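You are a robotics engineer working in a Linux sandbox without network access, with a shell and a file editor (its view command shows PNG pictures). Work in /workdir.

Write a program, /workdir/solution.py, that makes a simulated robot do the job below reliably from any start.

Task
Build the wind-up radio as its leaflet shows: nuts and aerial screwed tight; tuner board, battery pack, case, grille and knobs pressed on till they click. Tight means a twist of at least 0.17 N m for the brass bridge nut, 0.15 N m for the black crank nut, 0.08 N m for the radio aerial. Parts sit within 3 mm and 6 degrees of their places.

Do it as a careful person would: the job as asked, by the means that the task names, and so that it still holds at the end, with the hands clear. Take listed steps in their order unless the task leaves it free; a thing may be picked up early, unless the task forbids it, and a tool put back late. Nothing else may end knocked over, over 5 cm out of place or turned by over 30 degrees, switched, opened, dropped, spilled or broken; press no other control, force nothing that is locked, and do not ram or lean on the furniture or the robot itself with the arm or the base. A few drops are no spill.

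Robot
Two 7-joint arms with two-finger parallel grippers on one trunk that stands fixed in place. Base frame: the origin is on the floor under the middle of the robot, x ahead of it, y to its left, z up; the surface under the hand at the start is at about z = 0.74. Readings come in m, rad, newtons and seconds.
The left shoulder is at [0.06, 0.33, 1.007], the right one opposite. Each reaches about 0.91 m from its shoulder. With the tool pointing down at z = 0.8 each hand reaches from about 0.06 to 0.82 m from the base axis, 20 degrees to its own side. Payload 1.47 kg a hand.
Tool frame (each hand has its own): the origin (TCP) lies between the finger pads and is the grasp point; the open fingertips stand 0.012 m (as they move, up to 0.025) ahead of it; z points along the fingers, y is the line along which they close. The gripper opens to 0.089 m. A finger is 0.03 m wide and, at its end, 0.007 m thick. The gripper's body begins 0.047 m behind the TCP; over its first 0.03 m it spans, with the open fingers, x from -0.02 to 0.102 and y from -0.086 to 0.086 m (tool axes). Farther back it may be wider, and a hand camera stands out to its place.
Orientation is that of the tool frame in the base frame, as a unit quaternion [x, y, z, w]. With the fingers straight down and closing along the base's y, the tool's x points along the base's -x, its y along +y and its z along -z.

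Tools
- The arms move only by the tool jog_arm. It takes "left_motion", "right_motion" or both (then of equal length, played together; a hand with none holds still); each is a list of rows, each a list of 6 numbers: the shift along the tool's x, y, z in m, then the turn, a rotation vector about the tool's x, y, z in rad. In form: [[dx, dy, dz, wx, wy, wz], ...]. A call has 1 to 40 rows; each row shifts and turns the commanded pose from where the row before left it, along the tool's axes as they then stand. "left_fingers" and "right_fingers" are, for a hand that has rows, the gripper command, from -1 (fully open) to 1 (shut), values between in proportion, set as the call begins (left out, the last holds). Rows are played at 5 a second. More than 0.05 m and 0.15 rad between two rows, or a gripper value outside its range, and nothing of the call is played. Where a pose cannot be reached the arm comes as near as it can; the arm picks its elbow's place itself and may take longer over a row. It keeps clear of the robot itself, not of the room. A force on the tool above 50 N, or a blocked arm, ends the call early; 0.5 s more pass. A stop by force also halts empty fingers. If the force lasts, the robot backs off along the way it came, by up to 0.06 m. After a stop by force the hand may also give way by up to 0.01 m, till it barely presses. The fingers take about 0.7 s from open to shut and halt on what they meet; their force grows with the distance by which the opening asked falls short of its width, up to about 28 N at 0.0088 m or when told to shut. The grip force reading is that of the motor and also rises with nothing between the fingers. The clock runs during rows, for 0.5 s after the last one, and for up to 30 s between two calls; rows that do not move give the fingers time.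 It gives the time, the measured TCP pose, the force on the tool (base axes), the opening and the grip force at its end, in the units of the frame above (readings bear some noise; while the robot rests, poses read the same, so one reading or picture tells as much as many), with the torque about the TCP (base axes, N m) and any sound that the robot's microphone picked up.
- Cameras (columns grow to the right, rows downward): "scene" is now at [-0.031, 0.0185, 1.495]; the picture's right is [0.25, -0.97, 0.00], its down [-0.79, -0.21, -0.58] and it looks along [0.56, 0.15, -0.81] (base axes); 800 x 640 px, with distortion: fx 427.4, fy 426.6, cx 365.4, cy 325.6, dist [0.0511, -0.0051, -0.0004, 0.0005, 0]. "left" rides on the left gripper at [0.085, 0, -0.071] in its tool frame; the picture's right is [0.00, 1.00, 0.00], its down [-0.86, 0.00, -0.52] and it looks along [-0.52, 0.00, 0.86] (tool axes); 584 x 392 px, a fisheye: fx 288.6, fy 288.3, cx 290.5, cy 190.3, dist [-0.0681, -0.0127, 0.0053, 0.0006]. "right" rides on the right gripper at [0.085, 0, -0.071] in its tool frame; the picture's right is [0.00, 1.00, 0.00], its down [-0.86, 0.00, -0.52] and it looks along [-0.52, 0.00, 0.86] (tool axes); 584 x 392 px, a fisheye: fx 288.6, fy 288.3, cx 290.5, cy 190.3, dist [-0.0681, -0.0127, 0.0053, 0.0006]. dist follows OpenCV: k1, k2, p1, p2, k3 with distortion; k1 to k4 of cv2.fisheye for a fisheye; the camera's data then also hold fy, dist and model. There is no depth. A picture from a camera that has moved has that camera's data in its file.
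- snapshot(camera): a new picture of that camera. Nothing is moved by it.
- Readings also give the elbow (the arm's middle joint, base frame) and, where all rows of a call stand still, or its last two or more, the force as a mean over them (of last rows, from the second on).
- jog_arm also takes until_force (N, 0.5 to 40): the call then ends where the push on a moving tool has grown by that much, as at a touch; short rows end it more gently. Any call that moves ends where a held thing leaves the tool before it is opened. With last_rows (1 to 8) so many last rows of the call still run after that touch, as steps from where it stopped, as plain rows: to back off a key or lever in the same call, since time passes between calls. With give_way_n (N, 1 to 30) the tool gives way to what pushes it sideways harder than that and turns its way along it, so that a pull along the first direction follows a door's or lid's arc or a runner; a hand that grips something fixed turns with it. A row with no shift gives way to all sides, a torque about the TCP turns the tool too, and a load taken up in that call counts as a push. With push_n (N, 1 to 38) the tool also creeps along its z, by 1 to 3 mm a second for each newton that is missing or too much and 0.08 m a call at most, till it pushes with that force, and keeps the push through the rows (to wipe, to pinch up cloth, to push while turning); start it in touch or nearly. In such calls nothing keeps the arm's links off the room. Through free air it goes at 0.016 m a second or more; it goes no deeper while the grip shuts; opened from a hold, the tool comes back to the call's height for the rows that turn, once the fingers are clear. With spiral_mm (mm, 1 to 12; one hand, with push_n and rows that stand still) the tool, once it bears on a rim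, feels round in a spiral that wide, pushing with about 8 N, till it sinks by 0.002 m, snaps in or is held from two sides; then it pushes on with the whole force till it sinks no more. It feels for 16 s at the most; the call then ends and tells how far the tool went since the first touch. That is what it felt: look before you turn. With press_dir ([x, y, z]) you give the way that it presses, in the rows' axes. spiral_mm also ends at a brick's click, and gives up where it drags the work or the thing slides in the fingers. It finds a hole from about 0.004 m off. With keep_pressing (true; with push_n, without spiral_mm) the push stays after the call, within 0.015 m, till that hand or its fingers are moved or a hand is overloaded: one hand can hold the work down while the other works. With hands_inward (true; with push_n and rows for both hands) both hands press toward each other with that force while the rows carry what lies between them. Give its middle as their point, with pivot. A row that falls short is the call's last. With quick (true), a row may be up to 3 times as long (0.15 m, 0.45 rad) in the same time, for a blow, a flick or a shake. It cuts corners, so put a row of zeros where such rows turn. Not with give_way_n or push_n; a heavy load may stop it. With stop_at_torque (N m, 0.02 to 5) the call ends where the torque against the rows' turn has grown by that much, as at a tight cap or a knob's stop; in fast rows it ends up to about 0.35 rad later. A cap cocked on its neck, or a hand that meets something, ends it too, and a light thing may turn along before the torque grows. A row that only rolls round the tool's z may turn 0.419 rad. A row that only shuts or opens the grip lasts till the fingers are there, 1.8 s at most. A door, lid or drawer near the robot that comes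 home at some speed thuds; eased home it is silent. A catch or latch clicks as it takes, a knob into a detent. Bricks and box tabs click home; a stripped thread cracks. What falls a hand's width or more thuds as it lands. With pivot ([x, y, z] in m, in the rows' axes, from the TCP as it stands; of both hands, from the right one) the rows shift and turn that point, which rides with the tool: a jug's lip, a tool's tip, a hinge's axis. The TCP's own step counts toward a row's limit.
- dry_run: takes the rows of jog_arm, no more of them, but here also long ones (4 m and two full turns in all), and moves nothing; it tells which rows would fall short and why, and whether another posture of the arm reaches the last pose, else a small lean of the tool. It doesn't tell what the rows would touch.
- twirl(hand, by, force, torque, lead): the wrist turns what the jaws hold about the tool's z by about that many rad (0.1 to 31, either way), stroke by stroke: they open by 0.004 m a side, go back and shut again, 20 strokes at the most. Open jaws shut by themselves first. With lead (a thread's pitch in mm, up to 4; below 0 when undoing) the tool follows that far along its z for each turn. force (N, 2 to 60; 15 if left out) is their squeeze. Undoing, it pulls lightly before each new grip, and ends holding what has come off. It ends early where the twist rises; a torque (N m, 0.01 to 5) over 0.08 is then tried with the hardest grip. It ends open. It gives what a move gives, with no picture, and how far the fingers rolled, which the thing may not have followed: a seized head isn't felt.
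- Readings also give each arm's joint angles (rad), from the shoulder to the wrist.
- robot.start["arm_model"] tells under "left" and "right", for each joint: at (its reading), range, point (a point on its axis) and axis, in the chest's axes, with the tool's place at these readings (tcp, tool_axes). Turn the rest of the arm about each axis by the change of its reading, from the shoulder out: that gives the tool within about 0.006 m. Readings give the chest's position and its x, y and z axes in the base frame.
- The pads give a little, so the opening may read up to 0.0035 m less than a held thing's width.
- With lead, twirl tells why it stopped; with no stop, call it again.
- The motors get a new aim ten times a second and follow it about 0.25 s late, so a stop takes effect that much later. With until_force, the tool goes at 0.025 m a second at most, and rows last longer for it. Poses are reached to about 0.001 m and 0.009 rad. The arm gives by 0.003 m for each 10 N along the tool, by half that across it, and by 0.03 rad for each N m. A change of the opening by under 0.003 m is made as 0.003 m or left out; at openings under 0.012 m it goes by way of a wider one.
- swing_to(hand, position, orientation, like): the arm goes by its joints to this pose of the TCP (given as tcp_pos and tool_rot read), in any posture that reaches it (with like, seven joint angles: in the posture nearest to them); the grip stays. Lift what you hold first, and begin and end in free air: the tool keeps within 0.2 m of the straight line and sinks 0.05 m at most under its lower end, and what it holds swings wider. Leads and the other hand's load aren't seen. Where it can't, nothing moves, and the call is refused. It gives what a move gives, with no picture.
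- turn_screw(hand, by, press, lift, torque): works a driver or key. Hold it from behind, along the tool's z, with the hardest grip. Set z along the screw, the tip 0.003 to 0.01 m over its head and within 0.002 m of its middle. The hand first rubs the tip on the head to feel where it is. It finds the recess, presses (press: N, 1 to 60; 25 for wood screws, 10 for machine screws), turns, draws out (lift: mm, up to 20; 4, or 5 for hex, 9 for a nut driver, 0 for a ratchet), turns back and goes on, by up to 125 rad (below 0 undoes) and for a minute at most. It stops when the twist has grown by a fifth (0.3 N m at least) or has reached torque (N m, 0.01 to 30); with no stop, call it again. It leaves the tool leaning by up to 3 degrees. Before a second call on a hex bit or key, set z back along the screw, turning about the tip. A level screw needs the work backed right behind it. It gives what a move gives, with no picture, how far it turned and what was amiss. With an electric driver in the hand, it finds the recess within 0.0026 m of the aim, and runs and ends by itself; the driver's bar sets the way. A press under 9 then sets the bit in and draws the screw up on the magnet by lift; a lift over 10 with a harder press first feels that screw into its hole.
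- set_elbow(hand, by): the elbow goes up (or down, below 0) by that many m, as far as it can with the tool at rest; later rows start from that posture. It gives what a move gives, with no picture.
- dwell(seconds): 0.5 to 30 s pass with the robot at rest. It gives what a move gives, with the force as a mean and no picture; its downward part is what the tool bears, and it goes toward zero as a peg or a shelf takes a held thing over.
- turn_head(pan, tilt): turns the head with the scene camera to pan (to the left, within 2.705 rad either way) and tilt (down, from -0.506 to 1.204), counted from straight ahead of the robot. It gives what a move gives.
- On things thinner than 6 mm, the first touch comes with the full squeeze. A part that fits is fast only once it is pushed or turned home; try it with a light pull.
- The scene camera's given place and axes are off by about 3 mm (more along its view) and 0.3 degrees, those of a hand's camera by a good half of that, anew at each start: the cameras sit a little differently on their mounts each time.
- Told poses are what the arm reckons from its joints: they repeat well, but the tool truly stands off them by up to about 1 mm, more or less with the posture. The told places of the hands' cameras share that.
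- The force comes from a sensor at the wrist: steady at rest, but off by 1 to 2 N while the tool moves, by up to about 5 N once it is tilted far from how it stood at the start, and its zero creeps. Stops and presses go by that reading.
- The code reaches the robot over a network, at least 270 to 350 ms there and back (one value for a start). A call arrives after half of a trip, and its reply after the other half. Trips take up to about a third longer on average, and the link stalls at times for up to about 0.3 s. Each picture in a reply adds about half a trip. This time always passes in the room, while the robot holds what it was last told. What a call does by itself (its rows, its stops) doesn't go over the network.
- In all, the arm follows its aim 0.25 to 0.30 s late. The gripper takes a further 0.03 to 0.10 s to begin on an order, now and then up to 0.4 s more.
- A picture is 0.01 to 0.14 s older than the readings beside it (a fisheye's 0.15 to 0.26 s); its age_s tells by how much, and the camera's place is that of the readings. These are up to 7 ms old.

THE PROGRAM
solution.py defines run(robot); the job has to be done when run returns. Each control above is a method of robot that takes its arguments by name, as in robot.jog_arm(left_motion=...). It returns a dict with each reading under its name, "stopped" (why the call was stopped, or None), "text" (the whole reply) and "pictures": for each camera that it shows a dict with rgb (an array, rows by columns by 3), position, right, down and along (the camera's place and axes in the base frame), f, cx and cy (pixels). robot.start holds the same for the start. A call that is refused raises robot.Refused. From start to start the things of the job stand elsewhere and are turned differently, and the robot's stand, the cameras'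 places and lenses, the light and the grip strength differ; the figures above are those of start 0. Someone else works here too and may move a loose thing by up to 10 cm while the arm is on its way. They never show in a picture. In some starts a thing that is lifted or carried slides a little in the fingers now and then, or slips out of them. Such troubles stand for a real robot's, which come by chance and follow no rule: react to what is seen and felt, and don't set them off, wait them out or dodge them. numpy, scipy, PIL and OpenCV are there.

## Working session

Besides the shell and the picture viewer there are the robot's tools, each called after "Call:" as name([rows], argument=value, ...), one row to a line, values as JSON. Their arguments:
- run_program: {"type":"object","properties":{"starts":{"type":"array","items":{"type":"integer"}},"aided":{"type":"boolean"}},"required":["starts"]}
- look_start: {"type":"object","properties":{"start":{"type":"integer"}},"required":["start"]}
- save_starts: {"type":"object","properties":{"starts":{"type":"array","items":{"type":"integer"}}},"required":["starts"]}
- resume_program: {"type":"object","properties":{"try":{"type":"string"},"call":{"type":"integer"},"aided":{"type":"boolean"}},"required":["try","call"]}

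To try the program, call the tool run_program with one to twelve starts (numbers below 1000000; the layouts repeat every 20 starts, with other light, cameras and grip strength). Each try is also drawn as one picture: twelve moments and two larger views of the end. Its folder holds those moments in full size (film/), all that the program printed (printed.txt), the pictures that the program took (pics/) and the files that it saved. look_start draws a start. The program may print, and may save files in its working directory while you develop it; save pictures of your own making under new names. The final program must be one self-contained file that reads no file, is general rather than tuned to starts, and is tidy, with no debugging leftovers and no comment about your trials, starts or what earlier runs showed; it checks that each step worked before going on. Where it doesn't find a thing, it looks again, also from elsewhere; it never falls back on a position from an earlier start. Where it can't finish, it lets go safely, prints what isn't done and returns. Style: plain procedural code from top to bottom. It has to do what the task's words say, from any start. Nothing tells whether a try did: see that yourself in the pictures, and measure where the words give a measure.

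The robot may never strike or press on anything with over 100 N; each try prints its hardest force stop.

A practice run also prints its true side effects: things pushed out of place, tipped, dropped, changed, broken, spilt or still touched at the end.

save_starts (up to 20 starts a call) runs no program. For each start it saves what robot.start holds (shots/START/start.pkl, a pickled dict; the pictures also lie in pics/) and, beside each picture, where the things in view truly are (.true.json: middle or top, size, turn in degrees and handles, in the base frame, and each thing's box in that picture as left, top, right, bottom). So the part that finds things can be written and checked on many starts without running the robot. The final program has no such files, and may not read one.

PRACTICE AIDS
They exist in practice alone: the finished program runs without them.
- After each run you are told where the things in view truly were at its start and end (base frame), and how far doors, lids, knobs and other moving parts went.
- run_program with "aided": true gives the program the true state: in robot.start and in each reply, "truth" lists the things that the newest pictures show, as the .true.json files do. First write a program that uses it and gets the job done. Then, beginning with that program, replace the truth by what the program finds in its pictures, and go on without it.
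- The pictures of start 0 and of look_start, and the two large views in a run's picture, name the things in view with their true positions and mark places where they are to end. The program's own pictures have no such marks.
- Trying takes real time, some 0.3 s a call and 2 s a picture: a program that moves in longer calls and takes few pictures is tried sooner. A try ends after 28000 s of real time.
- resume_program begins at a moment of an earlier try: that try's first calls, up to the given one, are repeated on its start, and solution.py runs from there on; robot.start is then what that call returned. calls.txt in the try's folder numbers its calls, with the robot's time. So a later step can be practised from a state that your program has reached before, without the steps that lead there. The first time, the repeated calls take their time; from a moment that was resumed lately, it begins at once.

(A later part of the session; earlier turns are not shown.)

```bash
cd /workdir; cat w/src/e_arm.py w/src/f_plan.py
```

```text
# ---------------------------------------------------------------------------------------------------- the arms

HANDS = ("left", "right")
SHOULDERS = {"left": np.array([0.06, 0.33, 1.007]), "right": np.array([0.06, -0.33, 1.007])}
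MIRRORED = {"left": np.array([-1, 1, -1, 1, -1, 1, -1]), "right": np.ones(7)}
JOINT_LIMITS = np.array([[-2.95, -1.9, -2.95, 0.1, -2.95, -1.55, -2.95], [2.95, 1.95, 2.95, 3.0, 2.95, 3.0, 2.95]])
UPPER_ARM, FOREARM, WRIST = (0.293, 0.0525), (0.3425, 0.0775), (0.2469, 0.076)
ARM_RADIUS = 0.07
OPEN = 0.0888
GAP = 5 * MM


class Trouble(Exception):
    """Something didn't go as planned, so that the program has to look and plan afresh."""


def pointing(yaw, lean=0.0):
    """The tool's axes with its camera on the side of yaw, and the fingers leaning from straight down toward it."""
    return rot([0, 0, yaw]) @ rot([0, -lean, 0]) @ np.diag([1.0, -1.0, -1.0])


def dot(first, second):
    return np.einsum("...i,...i->...", first, second)


def postures(job, hand, tools, ground, rolls=59):
    """The easiest joint angles for each pose of the tool, and their strain (inf where the arm can't get there).

    For each angle of the last joint the others follow in closed form."""
    roll = np.linspace(-2.9, 2.9, rolls)
    x, y, z, place = (tools[:, None, :3, i] for i in range(4))
    crank = np.sin(roll)[:, None] * y - np.cos(roll)[:, None] * x
    hinge = np.cross(z, crank)
    reach = place + WRIST[1] * crank - WRIST[0] * z - SHOULDERS[hand]
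    span, way = length(reach), unit(reach)
    upper, lower = np.hypot(*UPPER_ARM), np.hypot(*FOREARM)
    bend = np.arccos(np.clip((span ** 2 - upper ** 2 - lower ** 2) / (2 * upper * lower), -1, 1))
    rise = np.arctan2(lower * np.sin(bend), upper + lower * np.cos(bend))
    first = rise + np.arctan2(*UPPER_ARM[::-1])
    second = bend - rise + np.arctan2(*FOREARM[::-1])
    across = hinge - dot(way, hinge)[..., None] * way
    swivel = -dot(way, hinge) / (np.tan(second) * length(across) + 1e-12)
    below = np.cross(way, unit(across))
    below *= np.where(below[..., 2:] > 0, -1, 1) * np.sqrt(1 - np.clip(swivel, -1, 1) ** 2)[..., None]
    inward = np.clip(swivel, -1, 1)[..., None] * unit(across) + below
    pivot = np.cross(way, inward)
    upper_axis = np.cos(first)[..., None] * way - np.sin(first)[..., None] * inward
    lower_axis = np.cos(second)[..., None] * way + np.sin(second)[..., None] * inward
    twist = np.arctan2(pivot[..., 2], -np.cross(pivot, upper_axis)[..., 2])
    side = np.where(np.abs(twist) > np.pi / 2, -1, 1)
    joints = np.stack([np.arctan2(side * upper_axis[..., 1], side * upper_axis[..., 0]),
                       side * np.arccos(np.clip(upper_axis[..., 2], -1, 1)), np.arctan(np.tan(twist)), first + second,
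                       np.arctan2(-dot(hinge, np.cross(pivot, lower_axis)), dot(hinge, pivot)),
                       np.arctan2(-dot(crank, lower_axis), dot(z, lower_axis)), roll + 0 * span], -1)
    elbow = SHOULDERS[hand] + upper * (np.cos(rise)[..., None] * way - np.sin(rise)[..., None] * inward)
    wrist = SHOULDERS[hand] + reach
    apart = np.minimum(length((wrist - SHOULDERS[hand] * [1, -1, 1])[..., :2]) - 0.2, length(wrist[..., :2] + [0.05, 0]) - 0.15)
    possible = ((np.abs(swivel) < 1) & (span < upper + lower - 0.012) & (arm_room(job, elbow, wrist, ground) > 0) & (apart > 0)
                & ((joints > JOINT_LIMITS[0]) & (joints < JOINT_LIMITS[1])).all(-1))
    strain = np.where(possible, 2 * pivot[..., 2] ** 2 + 0.15 * joints[..., 4] ** 2 + (np.maximum(span - 0.59, 0) / 0.04) ** 2
                      + 6 * np.maximum(np.abs(roll) - 2.4, 0) ** 2 + (np.maximum(0.26 - span, 0) / 0.04) ** 2, np.inf)
    return joints[np.arange(len(tools)), strain.argmin(1)] * MIRRORED[hand], strain.min(1)


def limb(job, hand, joints):
    """The tool's pose, the elbow and the wrist at these joint angles."""
    model = job.arm_model[hand]
    moved, points = frame(job.reading["chest position"]), []
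    for point, axis, change in zip(np.array(model["point"]), unit(np.array(model["axis"])), joints - model["at"]):
        points.append(carry(moved, point))
        moved = moved @ turned(np.eye(4), axis * change, point)
    return moved @ frame(model["tcp"], np.transpose(model["tool_axes"])), points[3], points[5]


def terrain(job, without=None):
    """The heights of all that stands about, widened by 2, 7 and 16 mm for the hand and by its radius for the arm."""
    top = heights([thing for thing in job.things if thing is not without and thing is not job.held])
    return [widened(top, margin * MM) for margin in (2, 7, 16)] + [cv2.dilate(top, np.ones((51, 51)))]


def above(field, points):
    return points[..., 2] - field[cells(points)]


def arm_room(job, elbow, wrist, ground):
    """How far the arm stays from the wall beside the table, and from what stands on the table."""
    return np.minimum.reduce([elbow[..., 1] - job.wall, wrist[..., 1] - job.wall, above(ground[3], wrist),
                              above(ground[3], (elbow + 2 * wrist) / 3), above(ground[3], elbow)]) - ARM_RADIUS


def lattice(solids, step):
    """Points all over the faces of these blocks."""
    points = []
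    for _, x, y, z0, z1, a, b, _ in solids:
        low, high = np.array([x - a, y - b, z0]), np.array([x + a, y + b, z1])
        grid = np.stack(np.meshgrid(*(np.linspace(0, 1, int(size / step) + 2) for size in high - low)), -1).reshape(-1, 3)
        points.append(low + grid[(grid % 1 == 0).any(1)] * (high - low))
    return np.concatenate(points)


@functools.cache
def hand_points(width, gap=GAP):
    """Points on the fingers, from where they hold this width to where they have let it go, and on the rest of the hand."""
    half, tip, gap = width / MM / 2, tip_reach(width) / MM, gap / MM
    tips = [solid for side in (-1, 1) for solid in (
        block("black", 29.4, 7.8 + gap, tip - 38, tip, y=side * (half + 3.9 + gap / 2)),
        block("black", 20, 0, tip - 38, tip - 13, y=side * (half + gap + 12.5)))]
    rest = [block("black", 24, 2 * (half + gap + 20), -47, tip - 40, y=0), block("black", 24, 2 * half + 2 * gap + 100, -80, tip - 55),
            block("white", 42, 106, -110, -47), block("white", 78, 104, -170, -110), block("white", 90, 90, -250, -170),
            block("black", 20, 28, -125, -75, x=-48), block("black", 36, 46, -110, -57, x=84),
            block("black", 46, 40, -170, -90, x=43)]
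    rest = lattice(rest, 14 * MM)
    return lattice(tips, 6.5 * MM), rest[(np.abs(rest[:, 1]) > width / 2) | (rest[:, 2] < -46 * MM)]


def skin(solids):
    """Points on the solids' edges, and all over their flat faces."""
    return np.concatenate([edges(solids, 10 * MM)[0], *(lattice([solid], 20 * MM) for solid in solids if solid[0])])


SKINS = {kind: skin(solids) for kind, solids in SHAPES.items()}


def placed(poses, points):
    return points @ poses[:, :3, :3].transpose(0, 2, 1) + poses[:, None, :3, 3]


def crowding(job, tools, width, ground):
    """For each pose of the tool, how near the hand comes to other things: 0 if not at all, inf if it would touch."""
    tips, rest = (placed(tools, points) for points in hand_points(width))
    touching = (above(ground[0], tips).min(1) < 0.9 * MM) | (above(ground[1], rest).min(1) < 4 * MM)
    return np.where(touching | (rest[..., 1].min(1) < job.wall + 0.015), np.inf,
                    0.8 * (above(ground[1], tips).min(1) < 0) + 0.3 * (above(ground[2], tips).min(1) < 0)
                    + 0.6 * (above(ground[2], rest).min(1) < 9 * MM))


def act(job, control, **arguments):
    """Works one of the robot's controls and notes the readings."""
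    job.reading.update(getattr(job.robot, control)(**arguments))
    if job.held and opening(job, job.held.hand) < job.held.width / 2:
        thing, job.held = job.held, None
        thing.pose, thing.sure = raised(tool(job, thing.hand) @ thing.in_hand, 0), False
        raise Trouble(f"the {thing.kind} slipped out of the fingers")


def tool(job, hand):
    return frame(job.reading[f"{hand}_tcp_pos"], Rotation.from_quat(job.reading[f"{hand}_tool_rot"]).as_matrix())


def opening(job, hand):
    return job.reading[f"{hand}_grip_width"]


def between(start, end, count, turn=None):
    """Evenly spaced poses on the straight way from start to end, without the start."""
    turn = rotvec(end @ inverse(start)) if turn is None else turn
    return [frame(start[:3, 3] + share * (end - start)[:3, 3], rot(share * turn) @ start[:3, :3])
            for share in np.arange(1, count + 1) / count]


def straight(start, end, step=0.04):
    return between(start, end, int(max(length((end - start)[:3, 3]) / step, length(rotvec(end @ inverse(start))) / 0.13)) + 1)


def follow(job, hand, start, poses, width=None, **options):
    """Moves the hand, which stands at start, through the poses; width sets the fingers as it begins."""
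    steps = [inverse(before) @ after for before, after in zip([start, *poses], poses)]
    rows = [[*step[:3, 3], *rotvec(step)] for step in steps]
    if width is not None:
        options[f"{hand}_fingers"] = float(np.clip(1 - 2 * width / OPEN, -1, 1))
    for first in range(0, len(rows), 40):
        act(job, "jog_arm", **{f"{hand}_motion": np.array(rows[first:first + 40]).tolist()}, **options)
        if job.reading["stopped"]:
            return False
    return True


def move(job, hand, goal, step=0.04, **options):
    """Moves the hand straight to the pose. Tells whether nothing stopped it."""
    return follow(job, hand, tool(job, hand), straight(tool(job, hand), goal, step), **options)


def set_fingers(job, hand, width):
    follow(job, hand, np.eye(4), [np.eye(4)], width)


def arrived(job, hand, goal):
    error = inverse(goal) @ tool(job, hand)
    return length(error[:3, 3]) < 6 * MM and length(rotvec(error)) < 0.05


def headroom(job, hand, tools, ground):
    """How far the hand and its load stay above everything at these poses of the tool."""
    points = [*hand_points(round(opening(job, hand), 2), 0.0)]
    if job.held and job.held.hand == hand:
        points.append(carry(job.held.in_hand, SKINS[job.held.kind]))
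    points = placed(np.array(tools), np.concatenate(points))
    return min(above(ground[2], points).min(), points[..., 1].min() - job.wall)


def glide(job, hand, goal, ground):
    """Takes the hand up, straight across as low as is clear, and down to the goal. Tells whether the arm can."""
    here = tool(job, hand)
    turn = rotvec(goal @ inverse(here))
    for turn in (turn, turn - 2 * np.pi * unit(turn)):
        count = int(max(length((goal - here)[:3, 3]) / 0.04, length(turn) / 0.13)) + 1
        for height in min(here[2, 3], goal[2, 3]) + np.arange(0, 0.3, 0.015):
            start, end = (raised(pose, max(height - pose[2, 3], 0)) for pose in (here, goal))
            way = [start, *between(start, end, count, turn)]
            if headroom(job, hand, way, ground) > 0.012:
                break
        else:
            continue
        joints, strain = postures(job, hand, np.array(way), ground)
        leaps = np.abs(np.diff([job.reading[f"{hand}_joint angles"], *joints], axis=0))[:, [4, 6]]
        if np.isfinite(strain).all() and leaps.max() < 1.5 and max(pose[2, 2] for pose in way) < -0.3:
            follow(job, hand, here, straight(here, start) + way + [end] + straight(end, goal))
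            return arrived(job, hand, goal)
    return False


def swing(job, hand, goal, ground):
    """Takes the hand up till the way is clear, by its joints over the goal, and down to it."""
    here = tool(job, hand)
    joints = np.array(job.reading[f"{hand}_joint angles"])
    least = min(arm_room(job, *limb(job, hand, joints)[1:], ground), 0) - 5 * MM
    for height in min(here[2, 3], goal[2, 3]) + np.arange(0, 0.36, 0.03):
        start, end = (raised(pose, max(height - pose[2, 3], 0)) for pose in (here, goal))
        (lifted, last), strain = postures(job, hand, np.array([start, end]), ground, 233)
        standing = postures(job, hand, here[None], ground, 233)
        rise = lifted - standing[0][0]
        first = joints + (rise if np.isfinite(strain[0] + standing[1][0]) and np.abs(rise).max() < 1 else 0)
        tools, elbows, wrists = map(np.array, zip(*(limb(job, hand, angles) for angles in np.linspace(first, last, 16))))
        if np.isfinite(strain[1]) and headroom(job, hand, tools, ground) > 0.025 and arm_room(job, elbows, wrists, ground).min() > least:
            if start[2, 3] > here[2, 3]:
                move(job, hand, start)
            try:
                act(job, "swing_to", hand=hand, position=end[:3, 3].tolist(),
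                    orientation=Rotation.from_matrix(end[:3, :3]).as_quat().tolist(), like=last.tolist())
            except job.robot.Refused:
                return False
            if end[2, 3] > goal[2, 3] and arrived(job, hand, end):
                move(job, hand, goal)
            return arrived(job, hand, goal)
    return False


PARKED = {"left": frame([0.2, 0.6, 1.12], pointing(1.1)), "right": frame([0.33, -0.31, 1.38], pointing(0, 0.9))}
READY = {"left": frame([0.42, 0.3, 1.08], pointing(0)), "right": frame([0.42, -0.18, 1.08], pointing(0))}


def park(job, hand):
    if not arrived(job, hand, PARKED[hand]):
        travel(job, hand, PARKED[hand], make_way=False)


def travel(job, hand, goal, make_way=True):
    """Takes the hand through free air to the goal, once the other one is out of the way. A load is kept low."""
    if make_way:
        park(job, HANDS[hand == "left"])
        job.busy = hand
    ground = terrain(job)
    near = length((goal - tool(job, hand))[:3, 3]) < 0.12 and length(rotvec(goal @ inverse(tool(job, hand)))) < 0.6
    ways = (glide, swing) if near or job.held else (swing, glide)
    if any(way(job, hand, goal, ground) for way in ways):
        return
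    if not (any(way(job, hand, READY[hand], ground) for way in ways) and any(way(job, hand, goal, ground) for way in ways)):
        raise Trouble("the hand found no way")


# ---------------------------------------------------------------------------------------------------- planning


def step(kind, x, y, z, entry, finish="set"):
    """A part's place on the chassis, the height at which it first meets what takes it (mm), and how it is made fast."""
    return SimpleNamespace(kind=kind, place=frame(np.array([x, y, z]) * MM), entry=(entry - z) * MM, finish=finish)


STEPS = [step("dynamo", 41.2, 35, 11.7, 21.5), step("drum", -50, 35, 11.7, 111),
         step("cream gear", -15, 35, 11.7, 54.5), step("red gear", 15, 35, 11.7, 54.5),
         step("spacer", -92, 35, 11.7, 64.5), step("spacer", 74, 35, 11.7, 64.5), step("bridge", -9, 35, 47, 111),
         step("brass nut", -92, 35, 53, 64.5, "screw"), step("brass nut", 74, 35, 53, 64.5, "screw"),
         step("battery", 94, -35, 12, 27.7, "press"), step("tuner", 20, -35, 23.7, 32.5, "press"),
         step("speaker", -68, -35, 11.7, 21.5), step("case", 0, 0, 11.7, 52, "press"),
         step("knob", -3, -31, 76, 85, "press"), step("knob", 43, -31, 76, 85, "press"),
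         step("grille", -68, -35, 75, 80.7, "press"), step("crank", -50, 35, 92, 111),
         step("aerial", 98, 45, 75.7, 85.7, "screw"), step("black nut", -50, 35, 101, 111, "screw")]

# Where a part may be pinched: the width, the direction of the pads' faces in degrees from its x, the upright line
# (x, y, z0, z1) midway between the pads in mm, and how much speaks against it.
HANDLES = {"dynamo": [(27.6, 0, 0, 0, 0, 21.8, 0)], "drum": [(16, 0, 0, 0, 14, 80, 0)], "spacer": [(15.6, 0, 0, 0, 0, 35.2, 0)],
           "cream gear": [(42.8, 0, 0, 0, 15, 24, 0), (12.8, 0, 0, 0, 24, 34.2, 0.5), (17.6, 0, 0, 0, 0, 15, 0.5)],
           "red gear": [(38.4, 0, 0, 0, 24, 33, 0), (13.2, 0, 0, 0, 0, 14.5, 0.5)], "bridge": [(26, 0, 1, 0, 0, 6, 0)],
           "brass nut": [(24, 0, 0, 0, 3, 14.2, 0)], "black nut": [(24.6, 0, 0, 0, 0, 16, 0)],
           "battery": [(28, 0, -2, 0, 1, 49, 0), (28, 0, 2, 0, 1, 49, 0), (14, 90, 0, 0, 1, 49, 0.3)],
           "tuner": [(64.4, 90, -0.7, 4, 3, 17.6, 0), (51.6, 90, 0, 4, 20, 61, 0.5)], "case": [(20, 0, 0, 16.5, 63, 78, 0)],
           "speaker": [(55.6, 0, 0, 0, 41.7, 48.3, 0), (32, 0, 0, 0, 0, 20, 0)],
           "knob": [(24.8, 0, 0, 0, 0, 15.8, 0)], "grille": [(57.8, 0, 0, 0, 0, 12.3, 0)],
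           "crank": [(23.6, 0, 0, 0, 0, 8.6, 0), (13.4, 0, 26, 0, 0, 8.4, 0.5), (67.4, 90, 21.9, 0, 0, 8.4, 4)],
           "aerial": [(15.4, 0, 0, 0, 10, 31, 0), (5.6, 0, 0, 0, 31, 84, 0.5)]}
# From what slant, in degrees, a part that is let go on the table still comes to stand upright.
SLANTS = {"dynamo": 30, "drum": 20, "cream gear": 10, "red gear": 5, "spacer": 10, "brass nut": 20, "black nut": 25,
          "tuner": 35, "speaker": 10, "knob": 25, "grille": 75, "crank": 25, "bridge": 0, "case": 0}
PAD = np.array([14.7, 36]) * MM
PAD_PLACES = [(0, 1.3), (0, 5), (0, 9), (-11, 4), (11, 4), (-7, 7), (7, 7)]
REGRIP = 5.0


@functools.cache
def grips(kind):
    """All ways to hold this kind of thing: the tool's poses in its frame, the widths, and how insecure they are."""
    poses, widths, costs = [], [], []
    for width, side, x, y, z0, z1, dislike in HANDLES[kind]:
        tip, line = tip_reach(width * MM), np.linspace([x, y, z0], [x, y, z1], 40) * MM
        anchors = np.linspace([x, y, z0 + 3], [x, y, z1 - 3], int(np.clip((z1 - z0) / 3, 2, 5))) * MM
        for yaw, lean in itertools.product((side, side + 180), range(0, 360, 10)):
            axes = pointing(np.radians(yaw), np.radians(lean))
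            for anchor, (aside, depth) in itertools.product(anchors, PAD_PLACES):
                pose = frame(anchor - axes @ [aside * MM, 0, tip - depth * MM], axes)
                touch, hull = carry(inverse(pose), line), carry(inverse(pose), HULLS[kind])
                held = (z1 - z0) * np.mean((np.abs(touch[:, 0]) < PAD[0] - MM) & (np.abs(touch[:, 2] - tip + PAD[1] / 2) < PAD[1] / 2))
                in_the_way = (np.abs(hull[:, 1]) > (width / 2 + 0.6) * MM) & (np.abs(hull[:, 0]) < PAD[0] + 1.5 * MM)
                if (held > min(6.5, 0.65 * (z1 - z0)) and (depth > 2 or lean % 180 == 0) and hull[:, 2].min() > -43 * MM
                        and not (in_the_way & (hull[:, 2] < tip + MM)).any()):
                    poses.append(pose)
                    widths.append(width * MM)
                    costs.append(dislike + 0.03 * abs(aside) + 6 / min(held, 20) + 0.5 / depth + 0.6 * (lean > 0))
    return SimpleNamespace(poses=np.array(poses), widths=np.array(widths), costs=np.array(costs))


def spins(kind):
    """The turns about its axis that leave a thing looking the same."""
    count = 24 if kind in ROUND else 2 if kind == "battery" else 1
    return np.array([frame(axes=rot([0, 0, 2 * np.pi * i / count])) for i in range(count)])


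def levelled(kind, pose):
    """The pose of a round thing spun till its y is level."""
    return pose @ frame(axes=rot([0, 0, np.arctan2(pose[2, 1], pose[2, 0]) * (kind in ROUND)]))


def backed(tools, by):
    return tools @ frame([0, 0, -by])


def awkwardness(job, kind, poses, chosen, ground):
    """For each pose of the thing and each chosen grip: the tool's pose, and how much it leans and is crowded."""
    tools = (poses[:, None] @ grips(kind).poses[chosen]).reshape(-1, 4, 4)
    widths = np.tile(grips(kind).widths[chosen], len(poses))
    lean = np.arccos(np.clip(-tools[:, 2, 2], -1, 1))
    cost = np.where((lean < 1.13) & (np.abs(tools[:, 2, 1]) < 0.5), 1.2 * lean ** 2 + 6 * tools[:, 2, 1] ** 2, np.inf)
    for width, back in itertools.product(set(widths), (0, 0.02, 0.04)):
        rows = np.flatnonzero(np.isfinite(cost) & (widths == width) & ((lean > 0.1) | (back == 0)))
        for some in np.array_split(rows, len(rows) // 300 + 1):
            cost[some] += crowding(job, backed(tools[some], back), width, ground) * (0.1 if back else 1)
    return tools, cost


def effort(job, kind, poses, chosen, ground, rise=0.08):
    """What it costs each hand, at each pose of the thing and by each chosen grip, to hold it there and lift it."""
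    tools, cost = awkwardness(job, kind, poses, chosen, ground)
    costs, rows = np.tile(cost, (2, 1)), np.flatnonzero(np.isfinite(cost))
    for (side, hand), some in itertools.product(enumerate(HANDS), np.array_split(rows, len(rows) // 500 + 1)):
        costs[side, some] += np.maximum(*(postures(job, hand, there, ground)[1] for there in (
            tools[some], frame([0, 0, rise]) @ backed(tools[some], 0.02)))) / 2
    return costs.reshape(2, len(poses), len(chosen))


def layings(kind):
    """The ways to put a thing down: its axes when let go, the number of the rest that it falls into, and the risk."""
    ways = []
    stands = [rest @ spin[:3, :3] for rest in rests(kind)[kind not in SLANTS:] for spin in spins(kind)[::12 if kind in ROUND else 1]]
    for number, stand in enumerate(stands):
        upright = stand[2, 2] > 0.99
        most = SLANTS[kind] if upright else 0 if stand[2, 2] < -0.99 else 20
        for slant, axis in itertools.product(range(-most, most + 1, 5), np.eye(3)[kind in ROUND:2]):
            ways.append((rot(np.radians(slant) * axis) @ stand, number, 2 * (slant / (most + 5)) ** 2 + 1.5 * (not upright)))
    return stands, *map(np.array, zip(*ways))


def free_spots(job, thing, goal):
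    """Some roomy places on the table on the way from the thing to its goal, and what speaks against each."""
    free = job.open_ground & job.table & (heights([other for other in job.things if other is not thing]) < TABLE + MM)
    room = cv2.distanceTransform(np.uint8(free), cv2.DIST_L2, 5)[::5, ::5].ravel() * CELL - min(RADII[thing.kind], 0.035)
    places = GROUND[::5, ::5].reshape(-1, 2)
    cost = np.where(room > 0.012, 25 * np.maximum(0.06 - room, 0) + 8 * np.maximum(np.abs(places[:, 0] - 0.45) - 0.13, 0)
                    + 2 * length(places - thing.pose[:2, 3]) + 3 * length(places - goal[:2, 3]), np.inf)
    spots = []
    while len(spots) < 14 and np.isfinite(cost.min()):
        spots.append((places[cost.argmin()], cost.min()))
        cost[length(places - spots[-1][0]) < 0.065] = np.inf
    return spots


def seats(job, step):
    """The poses in which a part sits rightly."""
    return job.chassis.pose @ step.place @ spins(step.kind)


def final_effort(job, step, ground):
    """For each hand and grip, what it costs to put the part in. A nut is held along its axis, to be turned."""
    grip = grips(step.kind)
    lean = np.arccos(np.clip(-grip.poses[:, 2, 2], -1, 1))
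    allowed = lean < (1.13 if step.kind not in SLANTS else 0.01 if step.finish == "screw" else 0.55)
    if step.finish == "screw":
        allowed &= (lean > 0.01) | (length(grip.poses[:, :2, 3]) < MM)
    costs = np.full((2, len(lean)), np.inf)
    costs[:, allowed] = effort(job, step.kind, seats(job, step), np.flatnonzero(allowed), ground, step.entry + 0.04).min(1)
    if step.finish == "screw":
        along = np.flatnonzero(allowed & (lean < 0.01))
        costs[:, along] += awkwardness(job, step.kind, frame([0, 0, -2 * MM]) @ seats(job, step), along, ground)[1].reshape(-1, len(along)).max(0).clip(0, 4)
    return costs + grip.costs + 2 * lean


def plan(job, thing, step, failures):
    """How to go on with a part: the hand, the grip's number, the part's pose as that grip sees it, and the pose in
    which to lay it down afresh (None if it goes straight to its place). It shuns what is like the failures, each a
    hand and a pose of its tool."""
    kind, ground, grip = thing.kind, terrain(job, thing), grips(thing.kind)
    poses = levelled(kind, thing.pose) @ spins(kind)[:12 if kind in ROUND else 1]
    final = final_effort(job, step, ground)
    whims = np.zeros((2, len(poses), len(grip.costs)))
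    for hand, failed in failures:
        likeness = np.einsum("pij,gjk,ik->pg", poses[:, :3, :3], grip.poses[:, :3, :3], failed[:3, :3])
        whims[HANDS.index(hand)] += 0.5 + 2.5 * np.exp(3 * (likeness - 3)) + 0.5 * job.random.random(likeness.shape)
    chosen = np.flatnonzero(np.isfinite(final).any(0))
    direct = effort(job, kind, poses, chosen, ground) + whims[..., chosen] + final[:, None, chosen]
    best = (np.inf, None)
    if np.isfinite(direct).any():
        side, spin, number = np.unravel_index(direct.argmin(), direct.shape)
        best = (direct.min(), (HANDS[side], chosen[number], poses[spin], None))
    if best[0] > final.min() + REGRIP + 3:
        best = min(best, detour(job, thing, step, poses, final, whims, ground), key=lambda way: way[0])
    if best[1] is None:
        raise Trouble(f"no way was found to take the {kind}")
    return best[1]


def detour(job, thing, step, poses, final, whims, ground):
    """The cost and the plan of the best way to lay a part down so that it can be taken better."""
    kind, grip = thing.kind, grips(thing.kind)
    stands, axes, outcomes, risks = layings(kind)
    every, bare = np.arange(len(grip.costs)), [np.full_like(ground[0], TABLE)] * 4

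    def on_bare_table(attitudes):
        lying = np.array([resting(kind, attitude, (0.5, 0.2), TABLE) for attitude in attitudes])
        return awkwardness(job, kind, lying, every, bare)[1].reshape(len(lying), -1)

    taking, laying, onward = on_bare_table(stands), on_bare_table(axes) + risks[:, None] + grip.costs + REGRIP, final
    for _ in range(3):
        prospects = laying + (taking + onward.min(0)).min(1)[outcomes, None]
        onward = np.minimum(final, prospects.min(0) + REGRIP)
    chosen = np.flatnonzero(np.isfinite(prospects.min(0)))
    first = effort(job, kind, poses, chosen, ground) + whims[..., chosen]
    spots = free_spots(job, thing, seats(job, step)[0])
    yaws = rot(np.outer(np.arange(12) * np.pi / 6, UP))

    def all_over(attitude):
        lying = np.array([resting(kind, yaw @ attitude, (0, 0), TABLE) for yaw in yaws])
        return np.concatenate([frame([*place, 0]) @ lying for place, _ in spots])

    @functools.cache
    def afterwards(outcome):
        costs = taking[outcome] + onward
        numbers = np.unique(np.argsort(costs + 0.3 * job.random.random(costs.shape))[:, :8])
        costs = (effort(job, kind, all_over(stands[outcome]), numbers, ground) + onward[:, None, numbers]).min((0, 2))
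        costs = costs.reshape(len(spots), -1) + [[cost] for _, cost in spots]
        return (costs.min(1).repeat(len(yaws)) if kind in ROUND and abs(stands[outcome][2, 2]) > 0.99 else costs.ravel())

    best, hopes = (np.inf, None), first.min(1) + prospects.min(0)[chosen]
    for side, column in zip(*np.unravel_index(np.argsort(hopes.ravel())[:40], hopes.shape)):
        if not spots or hopes[side, column] > best[0] - 4 or np.isinf(hopes[side, column]):
            break
        number, start = chosen[column], poses[first[side, :, column].argmin()]
        for way in np.argsort(prospects[:, number])[:4]:
            if np.isfinite(prospects[way, number]):
                lying = all_over(axes[way])
                turn = np.trace(lying[:, :3, :3] @ start[:3, :3].T, axis1=1, axis2=2)
                costs = (effort(job, kind, lying, [number], ground)[side, :, 0] + afterwards(outcomes[way]) + 0.15 * (3 - turn)
                         + first[side, :, column].min() + risks[way] + grip.costs[number] + REGRIP)
                costs[(ground[2][cells(placed(lying, SKINS[kind]))] > TABLE + MM).any(1)] = np.inf
                if costs.min() < best[0]:
                    best = (costs.min(), (HANDS[side], number, start, lying[costs.argmin()]))
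    return best
```

```bash
cd /workdir; cat w/src/g_look.py w/src/h_work.py w/src/i_run.py
```

```text
# ---------------------------------------------------------------------------------------------------- looking

SURVEY = [("left", 0.37, 0.5), ("left", 0.63, 0.5), ("left", 0.63, 0.24), ("left", 0.37, 0.24),
          ("right", 0.37, -0.3), ("right", 0.63, -0.3), ("right", 0.63, -0.03), ("right", 0.37, -0.03)]
AIM = np.array([-np.sin(0.42), 0, np.cos(0.42)])


def photograph(job, hand):
    act(job, "dwell", seconds=0.5)
    return make_view(job.robot.snapshot(camera=hand)["pictures"][hand], opening(job, hand), job.offsets[hand])


def open_wide(job, hand):
    if opening(job, hand) < OPEN - 2 * MM:
        set_fingers(job, hand, OPEN)


def camera_at(eye, axes):
    """The pose of the tool with these axes that has its camera here."""
    return frame(eye - axes @ CAMERA[:3, 3], axes)


def look_round(job, place, distance, count):
    """Pictures of a place from several sides, taken by the hand that gets there best."""
    ground = terrain(job)
    ways = list(itertools.product(np.arange(12) * np.pi / 6, (-0.25, 0.1, 0.5, 0.9), (0, 0.05, 0.11)))
    tools = np.array([camera_at(place - (distance + more) * pointing(yaw, lean) @ AIM, pointing(yaw, lean)) for yaw, lean, more in ways])
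    eyes = placed(tools, CAMERA[None, :3, 3])[:, 0]
    hidden = (above(ground[0], place + np.linspace(0.25, 1, 16)[:, None, None] * (eyes - place)) < 0).any(0)
    cost = crowding(job, frame([0, 0, -0.02]) @ tools, OPEN, ground) + 4 * hidden + [20 * more for _, _, more in ways]
    costs = [cost + postures(job, hand, tools, ground)[1] for hand in HANDS]
    side = np.argmin([np.sort(np.minimum(cost, 20))[:20].mean() - 0.5 * (hand == job.busy) for hand, cost in zip(HANDS, costs)])
    hand, cost, views = HANDS[side], costs[side], []
    open_wide(job, hand)
    while len(views) < count and np.isfinite(cost.min()):
        turn = 3 - np.trace(tools[:, :3, :3] @ tool(job, hand)[:3, :3].T, axis1=1, axis2=2)
        best = (cost + 0.2 * turn).argmin()
        try:
            travel(job, hand, tools[best])
            views.append(photograph(job, hand))
            cost += 8 * np.exp(-(length(unit(eyes - place) - unit(eyes[best] - place)) / 0.6) ** 2)
        except Trouble:
            cost[length(eyes - eyes[best]) < 0.06] = np.inf
        cost[best] = np.inf
    return views


def missing(job):
    """The kinds of the parts whose whereabouts aren't known."""
    kinds = [step.kind for step in STEPS]
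    for thing in job.things:
        if thing.kind in kinds:
            kinds.remove(thing.kind)
    return kinds


def loose(job):
    return [thing for thing in job.things if thing.kind not in ("chassis", "rack", "leaflet") and not thing.step]


def forget(job, things):
    job.things = [thing for thing in job.things if not any(thing is other for other in things)]


def recognise(job, views, allowed, hints=()):
    """Looks in the views for the missing parts, for as long as more of them turn up."""
    hints = [*hints, *(("aerial", rack.pose @ AERIAL_IN_RACK) for rack in job.things if rack.kind == "rack")]
    hints = [(kind, pose) for kind, pose in hints if allowed[cells(middle(kind, pose))]]
    for view in views:
        study(view, job.table, job.things)
    wanted = None
    while missing(job) != wanted:
        wanted = missing(job)
        identify(wanted, views, allowed & (heights(loose(job), 4 * MM) < TABLE + MM), job.things, hints)
        hints = []


def examine(job, place, radius):
    """Looks closely at all that lies about a place."""
    views = look_round(job, place, 0.13 + 1.1 * radius, 3)
    near = [thing for thing in loose(job) if length((middle(thing.kind, thing.pose) - place)[:2]) < radius]
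    forget(job, near)
    known = len(job.things)
    recognise(job, views, job.open_ground & (length(GROUND - place[:2]) < radius + 0.01), [(thing.kind, thing.pose) for thing in near])
    for thing in job.things[known:]:
        thing.sure = length((middle(thing.kind, thing.pose) - place)[:2]) < 0.07
        if thing.kind == "battery":
            thing.sure &= find_contacts(job, thing, views)


def find_contacts(job, battery, views):
    """Turns the battery's pose end for end if the contacts are at its other end. Tells whether the views are clear."""
    centre = middle("battery", battery.pose)
    for view in views:
        study(view, job.table, [thing for thing in job.things if thing is not battery])
    poses = np.array([battery.pose, turned(battery.pose, np.pi * battery.pose[:3, 0], centre)])
    gain = merits("battery", poses, evidence(views, centre, RADII["battery"], 20000))[0]
    battery.pose = poses[gain.argmax()]
    print('contacts', gain * 1e6)
    return np.ptp(gain) > 6e-6


def survey(job):
    """Takes pictures all over the table, from above."""
    views = []
    for hand, x, y in SURVEY:
        tools = np.array([camera_at([x, y, 1.1], pointing(yaw, lean)) for yaw in (0, -0.3, 0.3) for lean in (0.54, 0.35, 0.15)])
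        strain = postures(job, hand, tools, terrain(job))[1] + 0.5 * np.arange(len(tools))
        open_wide(job, hand)
        travel(job, hand, tools[strain.argmin()])
        views.append(photograph(job, hand))
        views[-1].hand = hand
    return views


def find_furnishings(job, views):
    """Checks the cameras' places, and finds the table and the large things on it."""
    for hand in HANDS:
        own = [view for view in views if view.hand == hand]
        error = np.median([camera_error(view) for view in own], 0)
        job.offsets[hand] = job.offsets[hand] + error
        for view in own:
            view.eye = view.eye + view.tool[:3, :3] @ error
    job.table, job.things = find_table(views), []
    job.wall = GROUND[job.table][:, 1].min() - 0.035
    for view in views:
        study(view, job.table, [])
    identify(["leaflet"], views, job.table, job.things)
    job.open_ground = open_ground(job.table, job.things[0] if job.things else None)
    if "chassis" in identify(["case", "chassis", "rack"], views, job.open_ground, job.things):
        raise Trouble("the chassis wasn't found")
    job.chassis = next(thing for thing in job.things if thing.kind == "chassis")


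def find_parts(job, views):
    """Finds the missing parts in the survey's pictures, and looks closely where those leave a doubt."""
    recognise(job, views, job.open_ground)
    for thing in loose(job):
        thing.sure = thing.sure or credible(thing, 0.5) and tilt(thing.pose) < 0.02
    for thing in loose(job):
        if any(thing is other for other in job.things) and not thing.sure and not credible(thing, 0.7):
            examine(job, middle(thing.kind, thing.pose), 0.05)
    for view in views:
        study(view, job.table, job.things)
    visited = []
    for kind in missing(job):
        for place in likely_places(kind, views, job.open_ground & (heights(loose(job), 4 * MM) < TABLE + MM), 3):
            if kind in missing(job) and all(length(place - other) > 0.03 for other in visited):
                visited.append(place)
                examine(job, np.append(place, TABLE + 0.015), 0.05)


def find(job, kind):
    """A loose part of this kind whose pose is well known. One that is gone is looked for nearby, then everywhere."""
    for _ in range(4):
        things = sorted((thing for thing in loose(job) if thing.kind == kind), key=lambda thing: not thing.sure)
        if things and things[0].sure:
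            return things[0]
        if not things:
            find_parts(job, survey(job))
            continue
        place = middle(kind, things[0].pose)
        for radius in (0.05, 0.13):
            examine(job, place, radius + RADII[kind] * (kind in ("case", "bridge")))
            if kind not in missing(job):
                break
    raise Trouble(f"the {kind} wasn't found")


# ---------------------------------------------------------------------------------------------------- handling

PLANAR = np.array([4 * MM, 4 * MM, 0.4 * MM, 0.005, 0.005, 0.08])


def aligned(kind, pose, like):
    """The pose, which for a round thing is spun to be as near as can be to the other one."""
    turn = (inverse(pose) @ like)[:2, :2]
    return pose @ frame(axes=rot([0, 0, np.arctan2(turn[1, 0] - turn[0, 1], np.trace(turn)) * (kind in ROUND)]))


def screens_near(job, thing):
    centre = middle(thing.kind, thing.pose)
    return [(SHAPES[other.kind], other.pose) for other in job.things if other is not thing
            and length(middle(other.kind, other.pose) - centre) < RADII[other.kind] + RADII[thing.kind] + 0.05]


def confirm(job, thing, view):
    """Fits a thing to one more picture. Raises Trouble if it doesn't lie there any more."""
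    study(view, job.table, [other for other in job.things if other is not thing])
    thing.pose, thing.share = fit(SHAPES[thing.kind], thing.pose, [view], PLANAR, screens_near(job, thing), reaches=(10, 7, 5, 3, 2, 2))
    thing.colour = colour(thing, [view])
    if not credible(thing, -0.5):
        thing.sure = False
        raise Trouble(f"the {thing.kind} isn't where it was")


def feel(job, hand, start, goal, force=4.0, slow=0.006):
    """Moves straight to the goal, the last bit slowly, unless it meets something. Tells how far short it ended."""
    way, before = (goal - start)[:3, 3], tool(job, hand)
    near = shifted(goal, -unit(way) * min(slow, length(way)))
    follow(job, hand, start, straight(start, near, 0.02) + straight(near, goal, 2 * MM), until_force=force)
    return length(way) - (tool(job, hand) - before)[:3, 3] @ unit(way)


def stand_off(thing, goal):
    """How far the tool has to back off from this pose for its fingertips to be clear of the thing."""
    hull = carry(inverse(goal) @ thing.pose, SKINS[thing.kind])
    return 0.037 - hull[np.abs(hull[:, 0]) < 0.025, 2].min(initial=0.01)


def take(job, thing, hand, number, pose):
    """Takes a thing up, after a last look at it from just before the fingers."""
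    grip, width = grips(thing.kind).poses[number], grips(thing.kind).widths[number]
    back = stand_off(thing, pose @ grip)
    set_fingers(job, hand, width + 2 * GAP)
    travel(job, hand, backed(pose @ grip, back))
    view = photograph(job, hand)
    confirm(job, thing, view)
    goal = aligned(thing.kind, thing.pose, pose) @ grip
    if length((goal - pose @ grip)[:3, 3]) > 5 * MM:
        raise Trouble(f"the {thing.kind} lies a little elsewhere")
    follow(job, hand, view.tool, [backed(goal, back - 6 * MM)])
    if feel(job, hand, backed(goal, back - 6 * MM), goal, 5.0) > 2.5 * MM:
        thing.sure = False
        raise Trouble(f"the fingers met something on their way to the {thing.kind}")
    thing.in_hand = inverse(tool(job, hand)) @ goal @ inverse(grip)
    set_fingers(job, hand, 0)
    if abs(opening(job, hand) - width + 1.5 * MM) > 3.5 * MM:
        set_fingers(job, hand, width + 2 * GAP)
        thing.sure = False
        raise Trouble(f"the fingers didn't close on the {thing.kind} as they should")
    error = thing.in_hand @ grip
    thing.in_hand = thing.gripped = frame(error[:3, 3] * [1, 0, 1], rot(rotvec(error) * [0, 1, 0])) @ inverse(grip)
    thing.hand, thing.width, job.held = hand, width, thing
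    move(job, hand, raised(tool(job, hand), 0.025), 0.009)


def sight_load(job, view):
    """Notes how the held thing sits in the fingers, and that it hides part of the view."""
    thing = job.held
    spread = np.array([1.0 * MM, 0.5 * MM, 0.5 * MM, 0.003, 0.012, 0.003 if thing.kind in ROUND else 0.01])
    pose, thing.share = fit(SHAPES[thing.kind], view.tool @ thing.gripped, [view], spread, axes=view.tool[:3, :3], reaches=(10, 7, 5, 3, 2, 2))
    thing.in_hand = inverse(view.tool) @ pose
    view.screens.append((SHAPES[thing.kind], pose))


def let_go(job):
    """Opens the fingers and draws them back from what they held."""
    thing, job.held = job.held, None
    here = tool(job, thing.hand)
    thing.pose = here @ thing.in_hand
    set_fingers(job, thing.hand, thing.width + 2 * GAP)
    move(job, thing.hand, backed(here, stand_off(thing, here)), 0.015)


def lay_down(job, pose):
    """Puts the held thing on the table in this pose."""
    thing = job.held
    travel(job, thing.hand, raised(pose, 0.025) @ inverse(thing.in_hand))
    view = photograph(job, thing.hand)
    sight_load(job, view)
    feel(job, thing.hand, view.tool, raised(view.tool, TABLE - 2 * MM - bottom(thing.kind, view.tool @ thing.in_hand)), 3.0, 0.01)
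    let_go(job)
    rests = settled(thing.kind, thing.pose, [TABLE])
    thing.sure = tilt(thing.pose) < 0.2 and thing.kind in SLANTS
    thing.pose = min(rests, key=lambda rest: length(rotvec(rest @ inverse(thing.pose))))


# ---------------------------------------------------------------------------------------------------- building


def assembly(job):
    """The solids of the chassis and of all that sits on it, in its frame."""
    return np.concatenate([SHAPES["chassis"], *(SHAPES[thing.kind] + np.float32([0, *thing.step.place[[0, 1, 2, 2], 3], 0, 0, 0])
                                                for thing in job.things if thing.step)])


def place_radio(job, pose):
    job.chassis.pose = pose
    for thing in job.things:
        if thing.step:
            thing.pose = pose @ thing.step.place


def sight_radio(job, view):
    """Where the radio stands as this picture has it."""
    spread = np.array([3 * MM, 3 * MM, 0.5 * MM, 0.003, 0.003, 0.02])
    pose, job.chassis.share = fit(assembly(job), job.chassis.pose, [view], spread, reaches=(10, 7, 5, 3, 2, 2))
    place_radio(job, frame([*pose[:2, 3], TABLE], rot(rotvec(pose) * UP)))
    return pose


def best_seat(job, step):
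    """Of the spins in which the held part may sit, the number of that which its hand reaches best."""
    thing, ground = job.held, terrain(job)
    tools = seats(job, step) @ inverse(thing.in_hand)
    turn = 3 - np.trace(tools[:, :3, :3] @ tool(job, thing.hand)[:3, :3].T, axis1=1, axis2=2)
    cost = (crowding(job, frame([0, 0, MM]) @ tools, thing.width, ground) + 0.15 * turn + postures(job, thing.hand, tools, ground)[1] / 2
            + postures(job, thing.hand, frame([0, 0, step.entry + 0.04]) @ tools, ground)[1] / 2)
    if np.isinf(cost.min()):
        raise Trouble(f"the {thing.kind} can't be put in as it is held")
    return cost.argmin()


def line_up(job, step, place, height):
    """Brings the held part, by sight, to this height over its place on the chassis. Gives the tool's pose there."""
    thing = job.held
    for _ in range(4):
        view = photograph(job, thing.hand)
        sight_load(job, view)
        seat = sight_radio(job, view) @ place
        goal = raised(frame(seat[:3, 3], job.chassis.pose[:3, :3] @ place[:3, :3]), height) @ inverse(thing.in_hand)
        error = inverse(view.tool @ thing.in_hand) @ goal @ thing.in_hand
        if length(error[:2, 3]) < MM and length(rotvec(error)) < 0.02:
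            break
        follow(job, thing.hand, view.tool, straight(view.tool, goal, 0.015))
    return view.tool, goal


def height_over(job, place):
    """How high the held part is over its place on the chassis."""
    return (tool(job, job.held.hand) @ job.held.in_hand)[2, 3] - TABLE - place[2, 3]


def sink(job, place, height, force):
    """Lowers the held part toward this height over its place, till it has twice met something or is there."""
    for _ in range(6):
        here, before = tool(job, job.held.hand), height_over(job, place)
        feel(job, job.held.hand, here, raised(here, height - before), force)
        if not job.reading["stopped"] or height_over(job, place) > before - 1.5 * MM:
            break
    return height_over(job, place)


def feel_round(job, force):
    hand = job.held.hand
    act(job, "jog_arm", **{f"{hand}_motion": [[0] * 6] * 3}, push_n=force, spiral_mm=3, press_dir=(-tool(job, hand)[2, :3]).tolist())


def put_in(job, step):
    """Sets the held part on its place."""
    thing = job.held
    hand, place = thing.hand, step.place @ spins(step.kind)[best_seat(job, step)]
    travel(job, hand, raised(job.chassis.pose @ place, step.entry + 0.025) @ inverse(thing.in_hand))
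    here, goal = line_up(job, step, place, step.entry + 6 * MM)
    follow(job, hand, here, straight(here, raised(goal, -3 * MM), 0.012))
    if sink(job, place, step.entry - 5 * MM, 4.0) > step.entry - 2.5 * MM:
        feel_round(job, 8)
    return sink(job, place, -2 * MM, 5.0)


def back_off(job):
    """After trouble: draws each hand that is down among things back along its fingers."""
    for hand in HANDS:
        if headroom(job, hand, [tool(job, hand)], terrain(job)) < 0.01:
            move(job, hand, raised(tool(job, hand), 0.03) if job.held else backed(tool(job, hand), 0.04), 0.015)


def fetch(job, step):
    """Takes a part for this step, so that it can be put in."""
    failures = []
    for _ in range(12):
        try:
            thing = find(job, step.kind)
            hand, number, pose, laying = plan(job, thing, step, failures)
            failures.append((hand, pose @ grips(step.kind).poses[number]))
            take(job, thing, hand, number, pose)
            if laying is None:
                return
            lay_down(job, laying)
            failures.pop()
        except Trouble as trouble:
            print(trouble)
            back_off(job)
    raise Trouble(f"the {step.kind} couldn't be taken")


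def new_job(robot):
    return SimpleNamespace(robot=robot, reading=dict(robot.start), arm_model=robot.start["arm_model"], things=[], held=None,
                           wall=-0.45, offsets={hand: np.zeros(3) for hand in HANDS}, busy="left",
                           random=np.random.default_rng(0))
```

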